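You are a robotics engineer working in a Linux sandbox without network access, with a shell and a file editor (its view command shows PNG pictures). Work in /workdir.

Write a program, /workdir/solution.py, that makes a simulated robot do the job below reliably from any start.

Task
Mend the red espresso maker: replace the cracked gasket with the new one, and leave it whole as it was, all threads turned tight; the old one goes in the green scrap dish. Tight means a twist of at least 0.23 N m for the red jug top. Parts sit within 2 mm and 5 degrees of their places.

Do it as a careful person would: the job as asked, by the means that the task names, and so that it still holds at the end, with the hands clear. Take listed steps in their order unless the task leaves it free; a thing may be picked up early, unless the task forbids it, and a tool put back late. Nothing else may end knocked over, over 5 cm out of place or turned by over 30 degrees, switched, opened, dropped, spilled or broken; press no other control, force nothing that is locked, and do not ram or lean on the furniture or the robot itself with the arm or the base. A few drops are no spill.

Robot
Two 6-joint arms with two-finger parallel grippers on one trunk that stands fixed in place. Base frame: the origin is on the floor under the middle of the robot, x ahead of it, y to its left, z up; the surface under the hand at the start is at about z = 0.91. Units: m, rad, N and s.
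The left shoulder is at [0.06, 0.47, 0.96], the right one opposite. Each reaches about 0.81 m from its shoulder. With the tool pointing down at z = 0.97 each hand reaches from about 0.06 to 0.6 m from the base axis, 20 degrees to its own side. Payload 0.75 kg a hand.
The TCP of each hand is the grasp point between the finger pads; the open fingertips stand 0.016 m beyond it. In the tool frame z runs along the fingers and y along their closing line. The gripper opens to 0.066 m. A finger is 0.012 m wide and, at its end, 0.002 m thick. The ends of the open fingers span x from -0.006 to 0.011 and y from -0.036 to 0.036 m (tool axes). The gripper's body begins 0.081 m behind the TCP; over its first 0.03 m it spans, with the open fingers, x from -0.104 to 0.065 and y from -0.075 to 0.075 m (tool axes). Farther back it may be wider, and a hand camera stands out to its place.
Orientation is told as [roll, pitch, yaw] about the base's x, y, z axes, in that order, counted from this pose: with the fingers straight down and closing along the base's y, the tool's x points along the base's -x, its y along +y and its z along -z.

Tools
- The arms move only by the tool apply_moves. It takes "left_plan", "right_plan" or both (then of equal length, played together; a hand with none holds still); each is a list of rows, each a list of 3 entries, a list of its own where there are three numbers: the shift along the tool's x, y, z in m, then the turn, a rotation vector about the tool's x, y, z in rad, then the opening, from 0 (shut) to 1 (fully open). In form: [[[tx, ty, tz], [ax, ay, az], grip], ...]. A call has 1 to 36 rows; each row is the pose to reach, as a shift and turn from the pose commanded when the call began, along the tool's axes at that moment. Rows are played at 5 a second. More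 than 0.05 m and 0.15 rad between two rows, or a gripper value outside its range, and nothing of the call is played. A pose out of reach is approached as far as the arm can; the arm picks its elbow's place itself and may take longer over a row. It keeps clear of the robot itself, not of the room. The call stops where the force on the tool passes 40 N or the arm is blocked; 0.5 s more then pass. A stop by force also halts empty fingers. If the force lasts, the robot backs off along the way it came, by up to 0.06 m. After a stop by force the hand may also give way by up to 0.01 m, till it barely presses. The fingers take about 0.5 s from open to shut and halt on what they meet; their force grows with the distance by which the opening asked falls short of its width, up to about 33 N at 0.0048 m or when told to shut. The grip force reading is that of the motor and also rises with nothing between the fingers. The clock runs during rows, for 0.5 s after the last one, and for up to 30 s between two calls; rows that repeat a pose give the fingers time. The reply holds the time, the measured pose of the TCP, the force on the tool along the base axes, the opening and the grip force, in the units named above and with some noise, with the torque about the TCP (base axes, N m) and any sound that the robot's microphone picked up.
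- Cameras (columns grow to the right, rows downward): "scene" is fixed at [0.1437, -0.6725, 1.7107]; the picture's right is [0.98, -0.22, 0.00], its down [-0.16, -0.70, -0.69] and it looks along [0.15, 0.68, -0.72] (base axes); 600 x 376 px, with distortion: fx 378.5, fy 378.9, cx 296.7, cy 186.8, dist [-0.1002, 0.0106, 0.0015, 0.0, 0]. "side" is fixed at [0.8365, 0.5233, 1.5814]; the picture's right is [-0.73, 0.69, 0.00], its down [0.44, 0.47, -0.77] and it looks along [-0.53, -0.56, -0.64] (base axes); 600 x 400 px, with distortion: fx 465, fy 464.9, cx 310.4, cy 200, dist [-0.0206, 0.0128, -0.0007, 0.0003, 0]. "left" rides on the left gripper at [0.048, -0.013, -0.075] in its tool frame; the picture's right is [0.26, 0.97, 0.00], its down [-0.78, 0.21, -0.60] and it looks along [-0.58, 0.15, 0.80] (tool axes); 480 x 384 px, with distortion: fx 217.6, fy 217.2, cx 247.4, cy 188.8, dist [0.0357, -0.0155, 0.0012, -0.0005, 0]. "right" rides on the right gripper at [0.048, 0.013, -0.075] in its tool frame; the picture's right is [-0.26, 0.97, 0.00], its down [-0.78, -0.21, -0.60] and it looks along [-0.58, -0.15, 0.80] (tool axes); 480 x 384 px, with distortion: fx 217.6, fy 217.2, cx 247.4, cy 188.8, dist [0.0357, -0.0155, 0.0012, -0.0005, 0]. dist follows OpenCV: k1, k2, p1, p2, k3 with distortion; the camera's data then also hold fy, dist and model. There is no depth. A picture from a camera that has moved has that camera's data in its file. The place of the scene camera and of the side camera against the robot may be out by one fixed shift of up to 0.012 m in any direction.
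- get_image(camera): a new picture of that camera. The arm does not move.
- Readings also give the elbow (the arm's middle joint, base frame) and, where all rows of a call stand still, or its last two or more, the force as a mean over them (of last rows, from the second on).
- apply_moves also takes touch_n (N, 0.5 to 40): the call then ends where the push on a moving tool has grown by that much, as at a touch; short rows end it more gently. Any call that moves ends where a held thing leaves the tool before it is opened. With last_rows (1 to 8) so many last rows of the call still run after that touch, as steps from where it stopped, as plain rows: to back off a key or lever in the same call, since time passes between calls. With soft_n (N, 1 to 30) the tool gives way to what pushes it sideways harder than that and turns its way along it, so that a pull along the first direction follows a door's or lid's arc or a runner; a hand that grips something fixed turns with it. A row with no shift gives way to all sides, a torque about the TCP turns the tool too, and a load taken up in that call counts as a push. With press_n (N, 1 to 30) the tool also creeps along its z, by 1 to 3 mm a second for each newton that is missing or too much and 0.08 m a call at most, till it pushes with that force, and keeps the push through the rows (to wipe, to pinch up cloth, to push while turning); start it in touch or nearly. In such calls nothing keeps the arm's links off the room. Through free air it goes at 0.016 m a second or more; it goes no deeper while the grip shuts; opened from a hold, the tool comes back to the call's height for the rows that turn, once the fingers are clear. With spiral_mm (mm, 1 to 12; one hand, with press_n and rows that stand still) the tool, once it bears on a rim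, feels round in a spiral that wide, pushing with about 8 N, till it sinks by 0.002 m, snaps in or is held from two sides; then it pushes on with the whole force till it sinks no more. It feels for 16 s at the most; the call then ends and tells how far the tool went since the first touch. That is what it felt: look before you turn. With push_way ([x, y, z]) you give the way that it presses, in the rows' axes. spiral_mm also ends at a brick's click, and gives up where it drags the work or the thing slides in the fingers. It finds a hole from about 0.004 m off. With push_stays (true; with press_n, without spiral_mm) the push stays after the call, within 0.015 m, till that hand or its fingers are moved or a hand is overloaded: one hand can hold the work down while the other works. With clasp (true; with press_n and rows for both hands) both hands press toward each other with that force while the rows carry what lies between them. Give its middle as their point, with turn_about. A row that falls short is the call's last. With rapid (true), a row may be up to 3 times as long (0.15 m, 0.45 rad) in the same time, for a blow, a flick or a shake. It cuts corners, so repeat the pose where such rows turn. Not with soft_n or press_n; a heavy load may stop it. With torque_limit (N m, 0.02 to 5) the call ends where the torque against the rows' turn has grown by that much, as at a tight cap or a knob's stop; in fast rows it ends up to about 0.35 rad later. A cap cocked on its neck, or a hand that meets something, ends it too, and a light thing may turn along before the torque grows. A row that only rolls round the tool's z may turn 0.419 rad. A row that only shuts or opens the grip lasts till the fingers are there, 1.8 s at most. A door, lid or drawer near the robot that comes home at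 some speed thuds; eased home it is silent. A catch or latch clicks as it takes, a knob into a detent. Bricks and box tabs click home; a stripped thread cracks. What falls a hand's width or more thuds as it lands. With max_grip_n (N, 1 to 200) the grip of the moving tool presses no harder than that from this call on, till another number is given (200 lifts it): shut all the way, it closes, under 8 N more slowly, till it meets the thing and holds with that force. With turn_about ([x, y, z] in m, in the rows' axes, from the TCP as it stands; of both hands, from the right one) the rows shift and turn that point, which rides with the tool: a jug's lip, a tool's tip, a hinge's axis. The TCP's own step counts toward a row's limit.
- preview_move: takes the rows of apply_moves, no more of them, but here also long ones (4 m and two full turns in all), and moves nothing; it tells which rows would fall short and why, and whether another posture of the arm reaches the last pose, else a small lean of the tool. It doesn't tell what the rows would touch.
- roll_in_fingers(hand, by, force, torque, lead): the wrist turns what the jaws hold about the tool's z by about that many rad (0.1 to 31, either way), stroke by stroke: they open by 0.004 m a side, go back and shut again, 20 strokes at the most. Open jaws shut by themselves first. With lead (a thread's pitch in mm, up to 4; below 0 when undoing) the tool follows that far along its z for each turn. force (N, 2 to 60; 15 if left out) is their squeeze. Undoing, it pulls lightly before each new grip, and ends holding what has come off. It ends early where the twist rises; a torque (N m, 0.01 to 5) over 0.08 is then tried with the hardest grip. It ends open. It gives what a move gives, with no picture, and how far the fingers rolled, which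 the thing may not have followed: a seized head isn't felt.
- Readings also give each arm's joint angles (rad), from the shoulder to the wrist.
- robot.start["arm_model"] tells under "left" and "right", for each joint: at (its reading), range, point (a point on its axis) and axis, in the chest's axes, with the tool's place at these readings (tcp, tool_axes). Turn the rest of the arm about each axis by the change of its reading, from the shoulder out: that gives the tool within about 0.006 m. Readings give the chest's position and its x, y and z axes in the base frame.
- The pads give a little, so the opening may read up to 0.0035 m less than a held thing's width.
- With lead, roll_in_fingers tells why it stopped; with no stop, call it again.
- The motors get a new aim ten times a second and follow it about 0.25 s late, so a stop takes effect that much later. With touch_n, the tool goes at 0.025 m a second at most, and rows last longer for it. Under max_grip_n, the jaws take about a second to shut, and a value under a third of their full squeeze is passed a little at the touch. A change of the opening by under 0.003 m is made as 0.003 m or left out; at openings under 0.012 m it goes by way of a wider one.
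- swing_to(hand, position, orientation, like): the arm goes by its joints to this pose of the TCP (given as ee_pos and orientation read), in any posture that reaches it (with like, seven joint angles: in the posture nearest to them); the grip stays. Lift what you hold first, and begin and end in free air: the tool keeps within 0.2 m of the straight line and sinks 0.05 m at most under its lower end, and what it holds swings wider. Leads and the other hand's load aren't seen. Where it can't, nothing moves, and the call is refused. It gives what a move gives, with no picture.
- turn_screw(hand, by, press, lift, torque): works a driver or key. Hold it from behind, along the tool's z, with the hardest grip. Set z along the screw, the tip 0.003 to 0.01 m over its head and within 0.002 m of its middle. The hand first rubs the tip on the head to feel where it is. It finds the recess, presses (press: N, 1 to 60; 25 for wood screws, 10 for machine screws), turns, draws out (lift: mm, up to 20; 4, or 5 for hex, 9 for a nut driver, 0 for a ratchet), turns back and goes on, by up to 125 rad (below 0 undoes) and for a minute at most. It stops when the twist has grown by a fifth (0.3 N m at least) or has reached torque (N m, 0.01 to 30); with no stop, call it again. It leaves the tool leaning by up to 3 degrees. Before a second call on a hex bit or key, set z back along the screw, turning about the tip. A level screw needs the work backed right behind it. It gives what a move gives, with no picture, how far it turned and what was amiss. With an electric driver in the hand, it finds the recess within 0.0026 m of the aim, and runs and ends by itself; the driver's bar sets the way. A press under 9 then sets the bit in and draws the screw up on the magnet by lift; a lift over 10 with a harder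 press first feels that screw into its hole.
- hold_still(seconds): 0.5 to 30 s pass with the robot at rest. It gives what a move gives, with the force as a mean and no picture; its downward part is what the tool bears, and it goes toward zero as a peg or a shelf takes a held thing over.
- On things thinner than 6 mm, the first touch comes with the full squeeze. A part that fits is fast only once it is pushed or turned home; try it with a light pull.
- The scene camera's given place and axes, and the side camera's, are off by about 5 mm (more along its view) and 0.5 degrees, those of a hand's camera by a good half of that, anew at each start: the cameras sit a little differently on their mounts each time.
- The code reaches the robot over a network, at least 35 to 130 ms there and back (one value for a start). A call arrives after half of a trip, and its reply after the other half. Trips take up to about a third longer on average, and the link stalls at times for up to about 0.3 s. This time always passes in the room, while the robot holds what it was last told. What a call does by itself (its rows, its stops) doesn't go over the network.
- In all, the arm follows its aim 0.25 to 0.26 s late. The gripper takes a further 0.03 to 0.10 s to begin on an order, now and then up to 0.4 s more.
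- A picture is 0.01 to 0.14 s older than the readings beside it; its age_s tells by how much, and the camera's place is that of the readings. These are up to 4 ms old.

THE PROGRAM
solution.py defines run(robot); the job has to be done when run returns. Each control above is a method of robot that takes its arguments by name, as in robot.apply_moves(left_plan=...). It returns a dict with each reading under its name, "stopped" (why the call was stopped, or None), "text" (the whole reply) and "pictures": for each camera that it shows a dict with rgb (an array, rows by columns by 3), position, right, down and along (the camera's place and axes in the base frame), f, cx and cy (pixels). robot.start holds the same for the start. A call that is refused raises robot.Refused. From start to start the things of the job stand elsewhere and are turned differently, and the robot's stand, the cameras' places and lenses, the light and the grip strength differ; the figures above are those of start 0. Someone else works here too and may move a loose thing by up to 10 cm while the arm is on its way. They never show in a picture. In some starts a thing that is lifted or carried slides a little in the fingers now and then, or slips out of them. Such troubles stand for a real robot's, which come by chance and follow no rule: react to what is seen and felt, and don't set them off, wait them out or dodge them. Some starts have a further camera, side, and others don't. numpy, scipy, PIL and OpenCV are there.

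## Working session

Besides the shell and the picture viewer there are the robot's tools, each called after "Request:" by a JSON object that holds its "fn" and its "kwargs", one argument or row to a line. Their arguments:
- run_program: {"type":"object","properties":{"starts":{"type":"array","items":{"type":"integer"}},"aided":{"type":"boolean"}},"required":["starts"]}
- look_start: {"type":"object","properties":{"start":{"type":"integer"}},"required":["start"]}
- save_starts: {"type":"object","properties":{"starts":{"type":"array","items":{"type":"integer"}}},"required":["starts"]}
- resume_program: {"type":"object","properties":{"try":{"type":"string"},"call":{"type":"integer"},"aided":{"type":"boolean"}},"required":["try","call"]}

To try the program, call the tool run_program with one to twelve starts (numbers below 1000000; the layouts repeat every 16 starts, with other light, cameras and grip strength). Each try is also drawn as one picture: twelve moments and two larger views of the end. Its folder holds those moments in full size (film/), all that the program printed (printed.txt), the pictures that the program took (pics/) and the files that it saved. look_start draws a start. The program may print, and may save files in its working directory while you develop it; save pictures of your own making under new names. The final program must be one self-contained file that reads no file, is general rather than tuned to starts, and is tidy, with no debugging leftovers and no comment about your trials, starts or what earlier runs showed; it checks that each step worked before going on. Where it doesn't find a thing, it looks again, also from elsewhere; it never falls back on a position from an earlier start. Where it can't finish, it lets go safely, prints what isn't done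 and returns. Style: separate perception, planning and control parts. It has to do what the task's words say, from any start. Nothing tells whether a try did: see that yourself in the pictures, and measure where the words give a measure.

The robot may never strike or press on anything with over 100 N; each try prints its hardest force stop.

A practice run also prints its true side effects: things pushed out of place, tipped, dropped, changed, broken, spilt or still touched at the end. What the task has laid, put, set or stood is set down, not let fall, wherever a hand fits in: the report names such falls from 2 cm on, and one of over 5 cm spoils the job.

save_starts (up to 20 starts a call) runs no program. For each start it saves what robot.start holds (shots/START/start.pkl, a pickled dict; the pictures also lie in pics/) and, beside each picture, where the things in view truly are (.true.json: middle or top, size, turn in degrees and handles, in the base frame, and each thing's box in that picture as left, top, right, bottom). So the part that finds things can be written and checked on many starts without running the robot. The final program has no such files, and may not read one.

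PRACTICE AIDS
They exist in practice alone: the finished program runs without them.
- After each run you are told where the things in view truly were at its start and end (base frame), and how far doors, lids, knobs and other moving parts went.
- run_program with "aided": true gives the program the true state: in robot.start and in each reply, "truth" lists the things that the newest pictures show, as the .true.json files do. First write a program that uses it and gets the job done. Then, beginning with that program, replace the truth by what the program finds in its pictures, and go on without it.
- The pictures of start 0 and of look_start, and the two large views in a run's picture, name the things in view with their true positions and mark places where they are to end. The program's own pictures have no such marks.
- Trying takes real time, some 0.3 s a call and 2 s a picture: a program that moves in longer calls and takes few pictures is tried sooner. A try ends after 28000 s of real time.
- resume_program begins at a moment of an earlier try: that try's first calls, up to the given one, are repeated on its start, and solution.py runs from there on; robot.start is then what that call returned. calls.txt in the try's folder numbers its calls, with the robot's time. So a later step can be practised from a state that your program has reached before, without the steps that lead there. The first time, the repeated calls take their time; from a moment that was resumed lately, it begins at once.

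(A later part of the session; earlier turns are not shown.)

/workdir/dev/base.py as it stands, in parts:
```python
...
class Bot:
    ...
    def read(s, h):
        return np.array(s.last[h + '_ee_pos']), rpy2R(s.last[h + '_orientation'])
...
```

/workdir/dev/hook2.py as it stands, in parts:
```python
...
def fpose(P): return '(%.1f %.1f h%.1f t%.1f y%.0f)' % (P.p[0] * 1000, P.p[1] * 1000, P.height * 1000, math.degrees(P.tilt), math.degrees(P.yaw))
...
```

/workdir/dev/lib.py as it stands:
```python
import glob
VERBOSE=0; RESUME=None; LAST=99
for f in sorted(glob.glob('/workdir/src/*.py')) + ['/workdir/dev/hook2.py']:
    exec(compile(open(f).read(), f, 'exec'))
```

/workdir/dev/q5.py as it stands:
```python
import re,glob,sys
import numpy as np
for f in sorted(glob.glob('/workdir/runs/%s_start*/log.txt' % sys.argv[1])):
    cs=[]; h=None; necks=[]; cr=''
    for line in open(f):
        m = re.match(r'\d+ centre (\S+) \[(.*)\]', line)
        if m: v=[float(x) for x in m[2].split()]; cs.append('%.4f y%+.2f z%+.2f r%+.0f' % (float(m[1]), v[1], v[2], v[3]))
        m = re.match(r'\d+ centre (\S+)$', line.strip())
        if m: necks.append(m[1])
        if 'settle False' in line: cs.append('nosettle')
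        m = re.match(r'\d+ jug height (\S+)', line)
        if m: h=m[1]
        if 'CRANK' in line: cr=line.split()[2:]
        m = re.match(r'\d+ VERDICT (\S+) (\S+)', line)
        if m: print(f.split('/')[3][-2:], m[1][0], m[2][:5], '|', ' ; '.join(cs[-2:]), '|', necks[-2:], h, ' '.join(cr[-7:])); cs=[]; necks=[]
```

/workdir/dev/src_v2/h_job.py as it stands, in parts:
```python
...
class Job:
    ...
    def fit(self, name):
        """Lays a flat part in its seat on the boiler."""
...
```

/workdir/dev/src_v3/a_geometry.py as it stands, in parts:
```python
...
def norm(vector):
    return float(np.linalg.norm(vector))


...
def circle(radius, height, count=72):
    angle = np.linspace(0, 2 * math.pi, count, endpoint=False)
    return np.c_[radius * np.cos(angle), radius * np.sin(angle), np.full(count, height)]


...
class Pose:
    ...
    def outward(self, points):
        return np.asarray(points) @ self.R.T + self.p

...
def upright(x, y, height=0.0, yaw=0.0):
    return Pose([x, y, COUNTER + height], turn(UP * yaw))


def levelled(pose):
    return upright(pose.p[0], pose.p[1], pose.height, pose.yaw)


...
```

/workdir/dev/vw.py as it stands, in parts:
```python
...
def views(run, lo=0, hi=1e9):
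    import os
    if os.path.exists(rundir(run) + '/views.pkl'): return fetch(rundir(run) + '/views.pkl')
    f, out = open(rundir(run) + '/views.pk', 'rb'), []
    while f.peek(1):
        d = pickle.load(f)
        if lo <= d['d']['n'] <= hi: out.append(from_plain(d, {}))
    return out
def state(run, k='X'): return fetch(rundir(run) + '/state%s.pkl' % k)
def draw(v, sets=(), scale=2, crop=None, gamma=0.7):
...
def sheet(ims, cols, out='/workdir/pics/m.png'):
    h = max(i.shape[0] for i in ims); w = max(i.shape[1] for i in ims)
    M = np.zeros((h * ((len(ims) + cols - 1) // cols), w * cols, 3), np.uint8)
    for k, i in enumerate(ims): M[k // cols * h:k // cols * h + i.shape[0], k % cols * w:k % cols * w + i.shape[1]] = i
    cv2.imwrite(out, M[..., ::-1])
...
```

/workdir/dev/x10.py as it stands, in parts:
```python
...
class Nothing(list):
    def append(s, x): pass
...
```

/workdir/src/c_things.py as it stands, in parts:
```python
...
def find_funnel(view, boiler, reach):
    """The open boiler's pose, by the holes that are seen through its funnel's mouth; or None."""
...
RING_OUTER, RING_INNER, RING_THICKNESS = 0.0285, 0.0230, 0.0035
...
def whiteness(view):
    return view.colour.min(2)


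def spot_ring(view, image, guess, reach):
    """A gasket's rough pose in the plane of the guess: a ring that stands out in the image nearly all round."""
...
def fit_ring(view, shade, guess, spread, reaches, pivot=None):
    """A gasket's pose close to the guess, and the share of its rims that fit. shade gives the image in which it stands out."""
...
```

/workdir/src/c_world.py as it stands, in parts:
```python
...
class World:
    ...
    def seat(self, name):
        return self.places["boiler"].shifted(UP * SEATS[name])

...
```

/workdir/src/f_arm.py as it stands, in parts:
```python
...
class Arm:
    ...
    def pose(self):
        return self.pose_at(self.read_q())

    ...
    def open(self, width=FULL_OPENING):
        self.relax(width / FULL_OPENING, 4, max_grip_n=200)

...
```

```bash
cd /workdir; cat > dev/q9.py <<'EOF'
exec(open('/workdir/dev/vw.py').read())
run='053_start28'
job=state(run); w=job.world
print({k:fpose(p) for k,p in w.places.items()})
vs=views(run,215,345); ims=[]
for v in vs:
    g=w.seat('new gasket')
    rough=spot_ring(v,whiteness(v),g,0.015)
    if rough is None: print(v.n,'none'); continue
    first = max(2.5, 0.003 * v.focal[0] / norm(rough.p - v.pose.p))
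    askew, a = fit_ring(v, whiteness, rough, [0.005, 0.005, 0.005, 0.15, 0.15, 0], (first, first, 2.5, 2))
    level, l = max((fit_ring(v, whiteness, levelled(start), [0.005, 0.005, 0.003, 0, 0, 0], (2.5, 2.5, 2)) for start in (rough, askew)), key=lambda fit: fit[1])
    f=find_funnel(v,upright(*level.p[:2],0),0.03)
    print(v.n,v.located,'askew',fpose(askew),'%.2f'%a,'level',fpose(level),'%.2f'%l,'funnel',f and fpose(f))
    ims.append(draw(v,[(level.outward(circle(RING_OUTER,0,60)),(255,0,0)),(askew.outward(circle(RING_OUTER,0,60)),(0,255,0))],2,(g.p,200)))
sheet(ims[:8],4)
EOF
python3 dev/q9.py
```

```text
{'boiler': '(386.6 -145.4 h0.0 t0.0 y-55)', 'jug': '(439.2 -269.5 h-49.7 t0.0 y24)', 'dish': '(465.0 299.0 h0.0 t0.0 y24)', 'box': '(375.0 -16.0 h0.0 t0.0 y162)', 'new gasket': '(385.7 -146.8 h63.1 t0.0 y-10)', 'old gasket': '(464.6 298.5 h7.8 t0.0 y150)', 'plate': '(320.7 -254.6 h3.5 t0.4 y-60)'}
217 True askew (385.7 -149.3 h79.8 t4.3 y-55) 1.00 level (385.6 -150.3 h82.6 t0.0 y-55) 1.00 funnel (384.1 -149.9 h0.0 t0.0 y0)
220 True askew (384.6 -149.0 h65.2 t2.5 y-55) 1.00 level (384.6 -149.6 h67.1 t0.0 y-55) 1.00 funnel (384.2 -149.9 h0.0 t0.0 y0)
226 True askew (385.9 -147.3 h62.3 t1.8 y-55) 1.00 level (385.9 -147.5 h62.9 t0.0 y-55) 1.00 funnel (386.7 -145.9 h0.0 t0.0 y0)
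228 True askew (386.0 -147.4 h62.6 t1.6 y-55) 1.00 level (386.0 -147.4 h63.1 t0.0 y-55) 1.00 funnel (386.5 -145.9 h0.0 t0.0 y0)
238 True askew (385.6 -146.9 h62.7 t1.2 y-55) 1.00 level (385.6 -146.9 h63.1 t0.0 y-55) 1.00 funnel (387.1 -145.9 h0.0 t0.0 y0)
245 True askew (385.8 -147.0 h62.8 t1.0 y-55) 1.00 level (385.7 -147.0 h63.1 t0.0 y-55) 1.00 funnel (387.4 -146.3 h0.0 t0.0 y0)
248 True askew (385.8 -147.2 h62.6 t1.6 y-55) 1.00 level (385.9 -147.2 h63.1 t0.0 y-55) 1.00 funnel (386.5 -146.2 h0.0 t0.0 y0)
258 True askew (385.6 -147.4 h62.8 t1.1 y-55) 1.00 level (385.5 -147.4 h63.2 t0.0 y-55) 1.00 funnel (387.2 -146.5 h0.0 t0.0 y0)
265 True askew (385.2 -148.2 h62.7 t1.1 y-55) 1.00 level (385.2 -148.2 h63.1 t0.0 y-55) 1.00 funnel (386.3 -146.7 h0.0 t0.0 y0)
268 True askew (385.4 -148.4 h62.5 t1.5 y-55) 1.00 level (385.4 -148.5 h63.1 t0.0 y-55) 1.00 funnel (385.4 -146.6 h0.0 t0.0 y0)
277 True askew (385.5 -148.1 h62.7 t1.1 y-55) 1.00 level (385.5 -148.2 h63.1 t0.0 y-55) 1.00 funnel (386.5 -146.7 h0.0 t0.0 y0)
284 True askew (385.4 -148.3 h62.6 t1.2 y-55) 1.00 level (385.4 -148.3 h63.0 t0.0 y-55) 1.00 funnel (386.4 -146.9 h0.0 t0.0 y0)
287 True askew (385.5 -148.5 h62.6 t1.6 y-55) 1.00 level (385.5 -148.6 h63.1 t0.0 y-55) 1.00 funnel (385.5 -146.8 h0.0 t0.0 y0)
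297 True askew (385.6 -148.0 h62.8 t1.1 y-55) 1.00 level (385.6 -148.1 h63.2 t0.0 y-55) 1.00 funnel (386.5 -146.7 h0.0 t0.0 y0)
305 True askew (385.5 -147.9 h62.7 t1.1 y-55) 1.00 level (385.4 -148.0 h63.1 t0.0 y-55) 1.00 funnel (386.3 -146.6 h0.0 t0.0 y0)
308 True askew (385.6 -148.1 h62.6 t1.6 y-55) 1.00 level (385.6 -148.1 h63.1 t0.0 y-55) 1.00 funnel (385.4 -146.4 h0.0 t0.0 y0)
317 True askew (385.6 -147.7 h62.7 t1.1 y-55) 1.00 level (385.5 -147.8 h63.1 t0.0 y-55) 1.00 funnel (386.4 -146.4 h0.0 t0.0 y0)
324 True askew (385.6 -147.8 h62.7 t0.9 y-55) 1.00 level (385.5 -147.8 h63.1 t0.0 y-55) 1.00 funnel (386.5 -146.4 h0.0 t0.0 y0)
327 True askew (385.7 -148.0 h62.6 t1.5 y-55) 1.00 level (385.8 -148.0 h63.1 t0.0 y-55) 1.00 funnel (385.6 -146.3 h0.0 t0.0 y0)
337 True askew (386.0 -146.9 h62.8 t1.0 y-55) 1.00 level (386.0 -146.9 h63.1 t0.0 y-55) 1.00 funnel (386.9 -145.6 h0.0 t0.0 y0)
345 True askew (385.7 -146.7 h62.7 t1.1 y-55) 1.00 level (385.7 -146.8 h63.1 t0.0 y-55) 1.00 funnel (386.6 -145.4 h0.0 t0.0 y0)
```

View /workdir/pics/m.png

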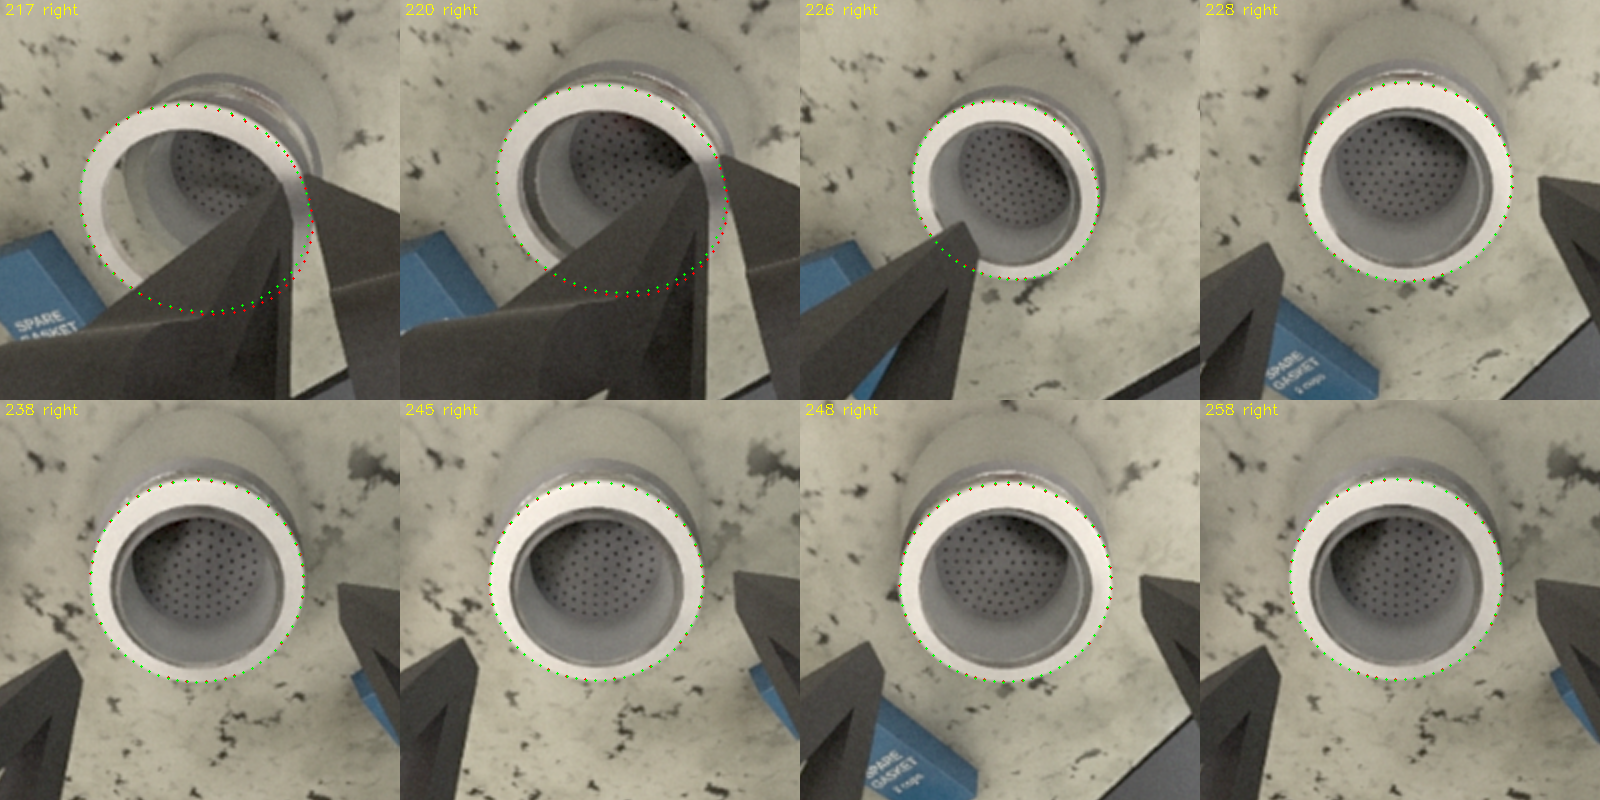

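```bash
cd /workdir; cat > dev/q10.py <<'EOF'
exec(open('/workdir/dev/vw.py').read())
for v in views('053_start28',150,260):
    t=[t for t in v.truth if 'two-cup boiler' in t['name']]
    g=[t for t in v.truth if 'new gasket' in t['name']]
    print(v.n, t and t[0].get('centre'), g and g[0].get('centre'))
EOF
python3 dev/q10.py; for s in 18 46; do echo == $s; awk '$1>=30 && $1<=175' runs/053_start$s/log.txt | cut -c1-260; done; echo == 39; awk '$1>=370 && $1<=500' runs/053_start39/log.txt | cut -c1-260
```

```text
162 [0.381, -0.148, 0.939] [0.372, -0.017, 0.932]
165 [0.381, -0.148, 0.939] [0.372, -0.017, 0.932]
168 [0.381, -0.148, 0.939] [0.372, -0.017, 0.932]
174 [0.381, -0.149, 0.939] [0.372, -0.017, 0.932]
182 [0.381, -0.149, 0.939] [0.372, -0.017, 0.932]
187 [0.381, -0.149, 0.939] [0.372, -0.017, 0.932]
190 [0.381, -0.149, 0.939] [0.372, -0.017, 0.932]
197 [0.381, -0.149, 0.939] [0.372, -0.017, 0.932]
204 [0.381, -0.149, 0.939] [0.372, -0.017, 0.932]
209 [0.381, -0.149, 0.939] [0.372, -0.017, 0.932]
212 [0.381, -0.149, 0.939] [0.372, -0.017, 0.932]
217 [0.381, -0.149, 0.939] [0.382, -0.149, 0.99]
220 [0.381, -0.149, 0.939] [0.381, -0.149, 0.976]
226 [0.383, -0.146, 0.939] [0.382, -0.146, 0.971]
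228 [0.383, -0.146, 0.939] [0.382, -0.146, 0.971]
238 [0.382, -0.146, 0.939] [0.382, -0.146, 0.971]
245 [0.382, -0.146, 0.939] [0.382, -0.146, 0.971]
248 [0.382, -0.146, 0.939] [0.382, -0.146, 0.971]
258 [0.382, -0.146, 0.939] [0.382, -0.146, 0.971]
== 18
30 holder 0.0622
64 CRANK 7:31 14:23 22:09 29:10 36:05 53:03 70:15 73:07
64 twirl 4.3895 0.1374 -0.0012
78 twirl 4.3895 0.0958 -0.0016
82 likeness 0.3077
89 valve (351.6 199.6 h0.0 t0.0 y71) 173.1559
89 SETBACK the jug does not come off
100 twirl 3.5013 0.1562 -0.0029
112 twirl 3.5013 0.1694 -0.0029
116 likeness 0.9945
123 jug height 0.0003
127 == STEP 2 lay the filter plate aside pics 29 478s clock 200.2000
127 carry plate left True (365.0 90.0 h3.1 t0.0 y60)
148 == STEP 3 put the cracked gasket in the dish pics 33 545s clock 230.2000
157 pinch 0.0006 0.0620 0.0622 0.0056 13.0000
== 46
31 jug height 0.0005
58 holder 0.0623
93 CRANK 5:36 13:24 20:13 27:12 35:11 52:04 69:06 72:10
93 twirl 4.3899 0.1417 -0.0016
105 twirl 4.3899 0.1334 0.0010
109 likeness 0.5296
116 valve (360.9 129.2 h0.0 t0.0 y30) 177.5884
116 SETBACK the jug does not come off
130 twirl 3.4626 0.1339 -0.0038
136 SETBACK the jug has moved
145 twirl 3.4626 0.1166 -0.0033
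149 likeness 0.9969
157 jug height 0.0001
161 == STEP 2 lay the filter plate aside pics 35 564s clock 254.4000
161 carry plate left True (350.0 405.0 h3.1 t0.0 y45)
== 39
376 CRANK 39:02 32:04 25:04 22:05 20:07 18:12 15:12 13:17 10:22 7:25 6:26 1:06 0:36 -1:41 -2:55
376 valve (413.8 175.3 h0.0 t0.0 y3) -0.4127
376 tight -0.4127 -0.0003
376 VERDICT False -2.0000
376 NOT SEALED
376 setup left (413.8 175.3 h0.0 t0.0 y3) 30.0000
392 holder 0.0638
428 CRANK 5:36 12:22 20:15 28:05 34:10 52:02 69:06 72:10
428 twirl 4.3925 0.1468 -0.0006
440 twirl 4.3925 0.1057 -0.0006
444 likeness 0.5107
451 valve (410.4 181.1 h0.0 t0.0 y14) 173.0578
451 SETBACK the jug does not come off
463 twirl 3.5022 0.1592 -0.0028
475 twirl 3.5022 0.1307 -0.0023
479 likeness 0.9966
486 jug height 0.0006
```

```bash
cd /workdir; for s in 2 4 22; do echo == $s; grep -B4 -A4 STOPPED runs/053_start$s/log.txt | cut -c1-220; done;  for s in 19 41; do echo == $s; grep -B4 -A10 STOPPED runs/053_start$s/log.txt | cut -c1-220; done; python3 dev/q5.py 053 | cut -c1-250
```

```text
== 2
112 == STEP 2 lay the filter plate aside pics 27 392s clock 166.9000
112 carry plate left True (500.0 420.0 h3.1 t0.0 y60)
133 == STEP 3 put the cracked gasket in the dish pics 31 449s clock 198.6000
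145 pinch 0.0006 0.0618 0.0621 0.0036 13.1000
146 STOPPED stopped in row 8 (left hand): the held thing left the tool; the commanded pose is now the measured one
154 pinch 0.0009 0.0619 0.0618 0.0046 13.5000
155 STOPPED stopped in row 6 (left hand): the held thing left the tool; the commanded pose is now the measured one
165 pinch 0.0006 0.0618 0.0620 0.0040 13.6000
169 carry old gasket left True (363.0 347.0 h7.5 t0.0 y15)
179    not located left
186 == STEP 4 fit the new gasket pics 40 595s clock 273.5000
== 4
127 jug height -0.0001
131 == STEP 2 lay the filter plate aside pics 27 452s clock 203.7000
131 carry plate left True (515.0 450.0 h3.1 t0.0 y60)
154 == STEP 3 put the cracked gasket in the dish pics 31 520s clock 238.9000
165 STOPPED stopped in row 6 (left hand): the held thing left the tool; the commanded pose is now the measured one
166 pinch 0.0006 0.0622 0.0636 0.0000 25.7000
172 pinch 0.0009 0.0618 0.0619 0.0042 14.5000
176 carry old gasket left True (396.0 356.0 h7.5 t0.0 y15)
194 == STEP 4 fit the new gasket pics 39 621s clock 293.8000
== 22
111 == STEP 2 lay the filter plate aside pics 27 408s clock 166.8000
111 carry plate left True (455.0 495.0 h3.1 t0.0 y45)
128 == STEP 3 put the cracked gasket in the dish pics 31 460s clock 194.6000
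138 pinch 0.0006 0.0621 0.0624 0.0050 12.5000
146 STOPPED stopped in row 3 (left hand): the held thing left the tool; the commanded pose is now the measured one
147 pinch 0.0003 0.0624 0.0638 0.0000 6.9000
155 pinch 0.0006 0.0619 0.0620 0.0043 12.9000
159 carry old gasket left True (345.0 377.0 h7.5 t0.0 y15)
176 == STEP 4 fit the new gasket pics 40 597s clock 262.1000
== 19
115 == STEP 2 lay the filter plate aside pics 27 386s clock 169.3000
115 carry plate left True (335.0 120.0 h3.1 t0.0 y45)
136 == STEP 3 put the cracked gasket in the dish pics 31 441s clock 199.5000
149 pinch 0.0006 0.0619 0.0625 0.0036 12.0000
150 STOPPED stopped in row 4 (left hand): the held thing left the tool; the commanded pose is now the measured one
159 pinch 0.0009 0.0613 0.0616 0.0044 13.0000
163 carry old gasket left True (459.0 332.0 h7.5 t0.0 y15)
180 == STEP 4 fit the new gasket pics 39 562s clock 259.8000
180 carry new gasket left True (427.3 162.1 h62.5 t0.0 y27)
205 == STEP 5 put the filter plate back pics 44 622s clock 295.4000
205 carry plate left True (428.0 161.5 h64.4 t0.0 y57)
235 centre 0.0564
249    settle True 12 [ 0.6  0.  -0.2] mm [-0.4 -0.4  0.1] deg
250 centre 0.0554 [ 0.65 -0.12 -0.02 -6.92 -7.23  2.11]
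260 centre 0.0562
267 centre 0.0554 [-0.45 -0.21  0.61  0.19 15.49  7.67]
270 == STEP 6 screw the jug on tight pics 52 803s clock 396.5000
272 valve (426.9 163.4 h0.0 t0.0 y59) None
272 carry jug left True (426.9 163.4 h6.0 t0.0 y-121)
282 STOPPED stopped in row 12 (left hand): the held thing left the tool; the commanded pose is now the measured one
285 SETBACK the jug is not where it was
290 valve (426.9 163.4 h0.0 t0.0 y59) None
290 carry jug left True (426.9 163.4 h6.0 t0.0 y-121)
333    settle False 30 [-0.4  0.2  0.3] mm [ 0.1 -0.3 -0.1] deg
335 jug height 0.0003
349 twirl -4.3459 0.0560 -0.0031
364 twirl -4.3459 0.0542 -0.0030
370 valve (425.2 163.4 h0.0 t0.0 y53) 48.0220
370 setup left (425.2 163.4 h0.0 t0.0 y53) 90.0000
388 holder 0.0624
== 41
287 centre 0.0552 [  0.39  -0.06   0.13   0.84  27.07 -21.27]
290 == STEP 6 screw the jug on tight pics 56 876s clock 429.4000
292 valve (361.5 209.6 h0.0 t0.0 y59) None
292 carry jug left True (361.5 209.6 h6.0 t0.0 y-121)
301 STOPPED stopped in row 16 (left hand): the held thing left the tool; the commanded pose is now the measured one
304 SETBACK the jug is not where it was
309 valve (361.5 209.6 h0.0 t0.0 y59) None
309 carry jug left True (361.5 209.6 h6.0 t0.0 y-121)
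330 jug height 0.0010
345 twirl -4.3459 0.0983 -0.0028
358 twirl -4.3459 0.0658 -0.0030
364 valve (361.7 208.6 h0.0 t0.0 y57) 46.0307
364 setup left (361.7 208.6 h0.0 t0.0 y57) 84.0000
385 holder 0.0626
417 CRANK 39:09 31:03 25:10 22:16 19:12 16:17 14:20 11:23 9:12 7:25 5:39 1:29 0:42 1:50
18 T 1.000 | 0.0555 y-0.06 z+0.52 r-7 ; 0.0555 y-0.21 z-0.22 r+0 | ['0.0562', '0.0562'] -0.0002 14:18 11:18 9:30 7:35 5:39 3:44 1:61
19 F -5.00 | 0.0554 y-0.21 z+0.61 r+0 ; nosettle | ['0.0564', '0.0562'] 0.0003 9:07 5:03 3:08 2:38 -1:33 -4:24 -5:69
19 T -1.00 | 0.0546 y-0.18 z+0.49 r-5 ; 0.0549 y-0.20 z+0.53 r+0 | ['0.0567', '0.0567'] 0.0006 13:18 10:21 7:23 5:30 2:29 -1:33 -1:59
t2 T -2.00 | 0.0551 y+0.68 z-0.08 r-6 ; 0.0554 y-0.11 z-0.36 r+1 | ['0.0564', '0.0568'] 0.0013 6:36 3:37 1:33 -2:35 -2:43 -2:45 -2:63
22 T 2.000 | 0.0554 y+0.08 z+0.52 r-5 ; 0.0554 y+0.05 z+0.26 r-4 | ['0.0564', '0.0564'] 0.0010 16:21 13:24 11:28 8:34 5:31 2:31 2:69
26 T -3.00 | 0.0550 y+0.24 z+0.57 r-4 ; 0.0553 y-0.14 z+0.23 r+0 | ['0.0559', '0.0559'] 0.0010 9:05 7:16 5:35 2:31 -1:37 -3:46 -3:66
27 F -9.00 | 0.0553 y-0.04 z+0.25 r-1 ; 0.0549 y-0.05 z+0.08 r+0 | ['0.0567', '0.0563'] 0.0012 2:10 0:09 -5:02 -7:07 -9:11 -9:39 -9:54
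27 F -7.00 | 0.0549 y-0.14 z-0.03 r-1 ; 0.0553 y+0.08 z+0.03 r-2 | ['0.0563', '0.0563'] 0.0012 1:05 -4:00 -6:09 -6:16 -7:32 -6:45 -6:56
37 F 0.000 | 0.0555 y-0.35 z-0.23 r+2 ; nosettle | ['0.0560', '0.0560'] 0.0007 14:28 10:12 6:08 4:08 0:08 0:33 0:63
37 F -46.0 | 0.0555 y-0.26 z+0.71 r-0 ; 0.0554 y-0.29 z+0.97 r+4 | ['0.0562', '0.0562'] 0.0009 -35:12 -39:11 -41:14 -42:25 -44:32 -45:37 -45:51
39 F -2.00 | 0.0555 y-0.39 z-0.94 r-2 ; 0.0555 y+0.12 z+0.17 r+5 | ['0.0567', '0.0567'] 0.0006 10:22 7:25 6:26 1:06 0:36 -1:41 -2:55
39 F -50.0 | 0.0548 y+0.19 z+0.73 r-8 ; 0.0549 y+0.09 z+0.78 r+6 | ['0.0562', '0.0562'] 0.0012 -40:04 -44:04 -46:21 -47:35 -48:47 -49:49 -48:53
t4 T -3.00 | 0.0551 y+0.06 z-0.22 r-8 ; 0.0547 y-0.07 z+0.41 r-3 | ['0.0562', '0.0559'] 0.0009 5:09 2:16 3:31 0:27 -3:33 -3:44 -3:56
41 T 0.000 | 0.0554 y+0.04 z-0.54 r+1 ; 0.0552 y-0.06 z+0.13 r+1 | ['0.0563', '0.0561'] 0.0010 11:23 9:12 7:25 5:39 1:29 0:42 1:50
46 T -1.00 | 0.0553 y+0.14 z+0.29 r-2 ; 0.0556 y-0.06 z+0.12 r-0 | ['0.0567', '0.0567'] -0.0002 11:15 10:18 8:31 5:31 2:38 -1:33 -1:58
```

```bash
cd /workdir; cat src/a_geometry.py src/d_chain.py; cat dev/ed.py
```

```text
import math
from collections import namedtuple
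from contextlib import contextmanager, suppress

import cv2
import numpy as np
from scipy.ndimage import map_coordinates
from scipy.optimize import least_squares
from scipy.spatial.transform import Rotation

HANDS = ("left", "right")
UP = np.array([0.0, 0.0, 1.0])
COUNTER = 0.91
FULL_OPENING = 0.066
TOOL_DOWN = np.diag([-1.0, 1.0, -1.0])


class Trouble(Exception):
    """A step did not work and could not be made good."""


class Setback(Trouble):
    """A step did not work, but may be tried again."""


class Missing(Setback):
    def __init__(self, name):
        super().__init__(f"the {name} is not where it was")
        self.name = name


# ----------------------------------------------------------------------------
# Geometry
# ----------------------------------------------------------------------------

def turn(vector):
    return cv2.Rodrigues(np.asarray(vector, float))[0]


def turn_of(matrix):
    return Rotation.from_matrix(matrix).as_rotvec()


def squared_up(matrix):
    u, _, vt = np.linalg.svd(matrix)
    return u @ vt


def unit(vector):
    return vector / np.maximum(np.linalg.norm(vector, axis=-1, keepdims=True), 1e-12)


def norm(vector):
    return float(np.linalg.norm(vector))


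def wrapped(angle):
    return (angle + math.pi) % (2 * math.pi) - math.pi


def heading(angle):
    return np.array([math.cos(angle), math.sin(angle), 0.0])


def bearing(vector):
    return math.atan2(vector[1], vector[0])


def tool_axes(roll, pitch, yaw):
    return Rotation.from_euler("xyz", [roll, pitch, yaw]).as_matrix() @ TOOL_DOWN


def circle(radius, height, count=72):
    angle = np.linspace(0, 2 * math.pi, count, endpoint=False)
    return np.c_[radius * np.cos(angle), radius * np.sin(angle), np.full(count, height)]


def disc(radius):
    return cv2.getStructuringElement(cv2.MORPH_ELLIPSE, (2 * radius + 1, 2 * radius + 1))


class Pose:
    """A place p and axes R (as columns)."""

    def __init__(self, p, R=None):
        self.p = np.array(p, float)
        self.R = np.eye(3) if R is None else np.array(R, float)

    def __matmul__(self, other):
        return Pose(self.p + self.R @ other.p, self.R @ other.R)

    def inverse(self):
        return Pose(-self.R.T @ self.p, self.R.T)

    def outward(self, points):
        return np.asarray(points) @ self.R.T + self.p

    def inward(self, points):
        return (np.asarray(points) - self.p) @ self.R

    def shifted(self, shift):
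        return Pose(self.p + shift, self.R)

    def nudged(self, step):
        return Pose(self.p + step[:3], turn(step[3:]) @ self.R)

    def step_to(self, other):
        return np.r_[other.p - self.p, turn_of(other.R @ self.R.T)]

    def swung(self, centre, vector):
        r = turn(vector)
        return Pose(centre + r @ (self.p - centre), r @ self.R)

    def spun(self, angle):
        return Pose(self.p, self.R @ turn(UP * angle))

    @property
    def height(self):
        return float(self.p[2] - COUNTER)

    @property
    def yaw(self):
        return bearing(self.R[:, 0])

    @property
    def tilt(self):
        return math.acos(min(1.0, self.R[2, 2]))


def upright(x, y, height=0.0, yaw=0.0):
    return Pose([x, y, COUNTER + height], turn(UP * yaw))


def levelled(pose):
    return upright(pose.p[0], pose.p[1], pose.height, pose.yaw)


def between(first, last, stride, twist):
    """Poses along the straight way from the first to the last, which is among them."""
    step = first.step_to(last)
    count = max(1, math.ceil(max(norm(step[:3]) / stride, norm(step[3:]) / twist)))
    return [first.nudged(step * k / count) for k in range(1, count + 1)]


def apart(first, second):
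    """The distance between two poses, seen from above."""
    return norm((first.p - second.p)[:2])


# ----------------------------------------------------------------------------
# Planning: the arms' kinematics
# ----------------------------------------------------------------------------

JOINTS = [0, 1, 3, 4, 5, 6]
STIFFNESS = np.array([125.0, 280.0, 250.0, 95.0, 90.0, 11.0])
FAR_REACH, FULL_REACH = 0.592, 0.603
TCP = np.zeros(3)


class Chain:
    """An arm's kinematics, from the model that the robot gives."""

    def __init__(self, start, hand):
        model = start["arm_model"][hand]
        chest = Pose(start["chest position"], squared_up(np.array(start["chest axes"]).T))
        self.zero = np.array(model["at"])[JOINTS]
        self.axes = unit(np.array(model["axis"])[JOINTS]) @ chest.R.T
        self.points = chest.outward(np.array(model["point"])[JOINTS])
        self.tool = chest @ Pose(model["tcp"], squared_up(np.array(model["tool_axes"]).T))
        self.limits = np.array(model["range"])[JOINTS]
        self.shoulder = self.points[1]
        tool, axes, points = self.links(np.zeros(6))
        self.sense = math.copysign(1, axes[0, 2])
        self.upper_arm, self.forearm = norm(points[2] - points[1]), norm(points[4] - points[2])
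        self.elbow_set = math.atan2(points[2, 0] - points[1, 0], points[2, 2] - points[1, 2])
        self.wrist = tool.inward(points[4])

    def links(self, q):
        """The tool's pose, and each joint's axis and a point on it."""
        R, shift, axes, points = np.eye(3), np.zeros(3), [], []
        for axis, point, angle in zip(self.axes, self.points, q - self.zero):
            axes.append(R @ axis)
            points.append(R @ point + shift)
            r = turn(axis * angle)
            shift = shift + R @ (point - r @ point)
            R = R @ r
        return Pose(shift, R) @ self.tool, np.array(axes), np.array(points)

    def pose(self, q):
        return self.links(q)[0]

    def jacobian(self, q, point=TCP):
        """The tool's pose, and how each joint shifts and turns a point of the tool."""
        pose, axes, points = self.links(q)
        return pose, np.vstack([np.cross(axes, pose.outward(point) - points).T, axes.T])

    def hinged(self, q, point, height):
        """The joint angles at which a point of the tool is higher by so much, with only the shoulder turned."""
        return q + np.eye(6)[1] * height / self.jacobian(q, point)[1][2, 1]

    def solve(self, goal, q):
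        """Joint angles near q for a pose, and by how much they miss it."""
        q, weight = np.array(q, float), np.repeat([1.0, 0.2], 3)
        for _ in range(60):
            pose, jacobian = self.jacobian(q)
            miss, jacobian = pose.step_to(goal) * weight, jacobian * weight[:, None]
            if norm(miss) < 2e-6:
                break
            step = np.linalg.solve(jacobian.T @ jacobian + 2e-5 * np.eye(6), jacobian.T @ miss)
            q = np.clip(q + step * min(1, 0.3 / (np.abs(step).max() + 1e-12)), self.limits[:, 0], self.limits[:, 1])
        return q, norm(miss)

    def stretch(self, goal):
        """How far the wrist is from the shoulder at a pose."""
        return norm(goal.outward(self.wrist) - self.shoulder)

    def posture(self, goal, reach=FAR_REACH):
        """Joint angles for a pose, with the elbow up and well within the joints' ranges; None if there are none."""
        offset = goal.outward(self.wrist) - self.shoulder
        a, b, c = self.upper_arm, self.forearm, norm(offset)
        if not 0.22 < c < reach:
            return None
        swivel, lean = bearing(offset), math.acos(offset[2] / c)
        upper = lean - math.acos((a * a + c * c - b * b) / (2 * a * c)) - self.elbow_set
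        fore = lean + math.acos((b * b + c * c - a * a) / (2 * b * c))
        hand = (turn(UP * swivel) @ turn([0, fore, 0])).T @ goal.R
        flip = math.copysign(1, hand[0, 2])
        q = np.array([swivel, upper, fore - upper, math.atan2(flip * hand[1, 2], flip * hand[0, 2]),
                      flip * math.acos(np.clip(hand[2, 2], -1, 1)), math.atan2(flip * hand[2, 1], -flip * hand[2, 0])])
        q[[0, 3, 5]] *= self.sense
        return q if (q > self.limits[:, 0] + 0.15).all() and (q < self.limits[:, 1] - 0.15).all() else None

    def leaned(self, goal, reach=FAR_REACH):
        """The pose, with the tool leaning outward as far as it must to be reached."""
        axis = np.cross(heading(bearing(goal.p - self.shoulder)), UP)
        for angle in np.arange(0, 1.1, 0.04):
            pose = goal.swung(goal.p, axis * angle)
            if self.stretch(pose) < reach:
                break
        return pose

    def tucked(self, q, share):
        """The arm drawn up and back by a share of the way to its rest."""
        shoulder, elbow = share * (np.array([-0.35, 1.55]) - q[1:3])
        wrist = np.clip(q[4] - (shoulder + elbow) * math.cos(q[3]), -1.7, 2.05)
        return np.array([q[0], q[1] + shoulder, q[2] + elbow, q[3], wrist, q[5]])

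    def give(self, q, force):
        """How far the commands must lie beyond the joints for the tool to press down with a force."""
        return -force * self.jacobian(q)[1][2] / STIFFNESS

    def load(self, q):
        """The lever of the arm's own weight at each joint, roughly, in m."""
        pose, axes, points = self.links(q)
        masses = ((1, (points[1] + points[2]) / 2, 0.25), (2, points[3], 0.3), (4, pose.outward([0, 0, -0.11]), 0.45))
        lever = np.zeros(6)
        for last, centre, share in masses:
            lever[:last + 1] -= share * np.cross(axes[:last + 1], centre - points[:last + 1])[:, 2]
        return lever


JOINT_SCATTER = np.array([0.0010, 0.0013, 0.0022, 0.0016, 0.0022, 0.0014])


def best_joint_step(effect, miss):
    """A joint that is moved at all lands with some scatter, so only those move that are worth it."""
    options = []
    for code in range(1, 64):
        used = np.array([bool(code >> k & 1) for k in range(6)])
        step = np.zeros(6)
        step[used] = np.linalg.solve(effect[:, used].T @ effect[:, used] + np.eye(used.sum()) / 0.05 ** 2,
                                     effect[:, used].T @ miss)
        left = miss - effect @ step
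        cost = (left ** 2).sum() + ((effect * JOINT_SCATTER * used) ** 2).sum() + norm(step / 0.05) ** 2
        options.append((max(np.abs(left).max(), 0.7), float(cost), code, step))
    return min(options)[3]


def sub(f, old, new):
    s = open('/workdir/src/'+f).read()
    assert s.count(old) == 1, (f, old, s.count(old))
    open('/workdir/src/'+f, 'w').write(s.replace(old, new))
```

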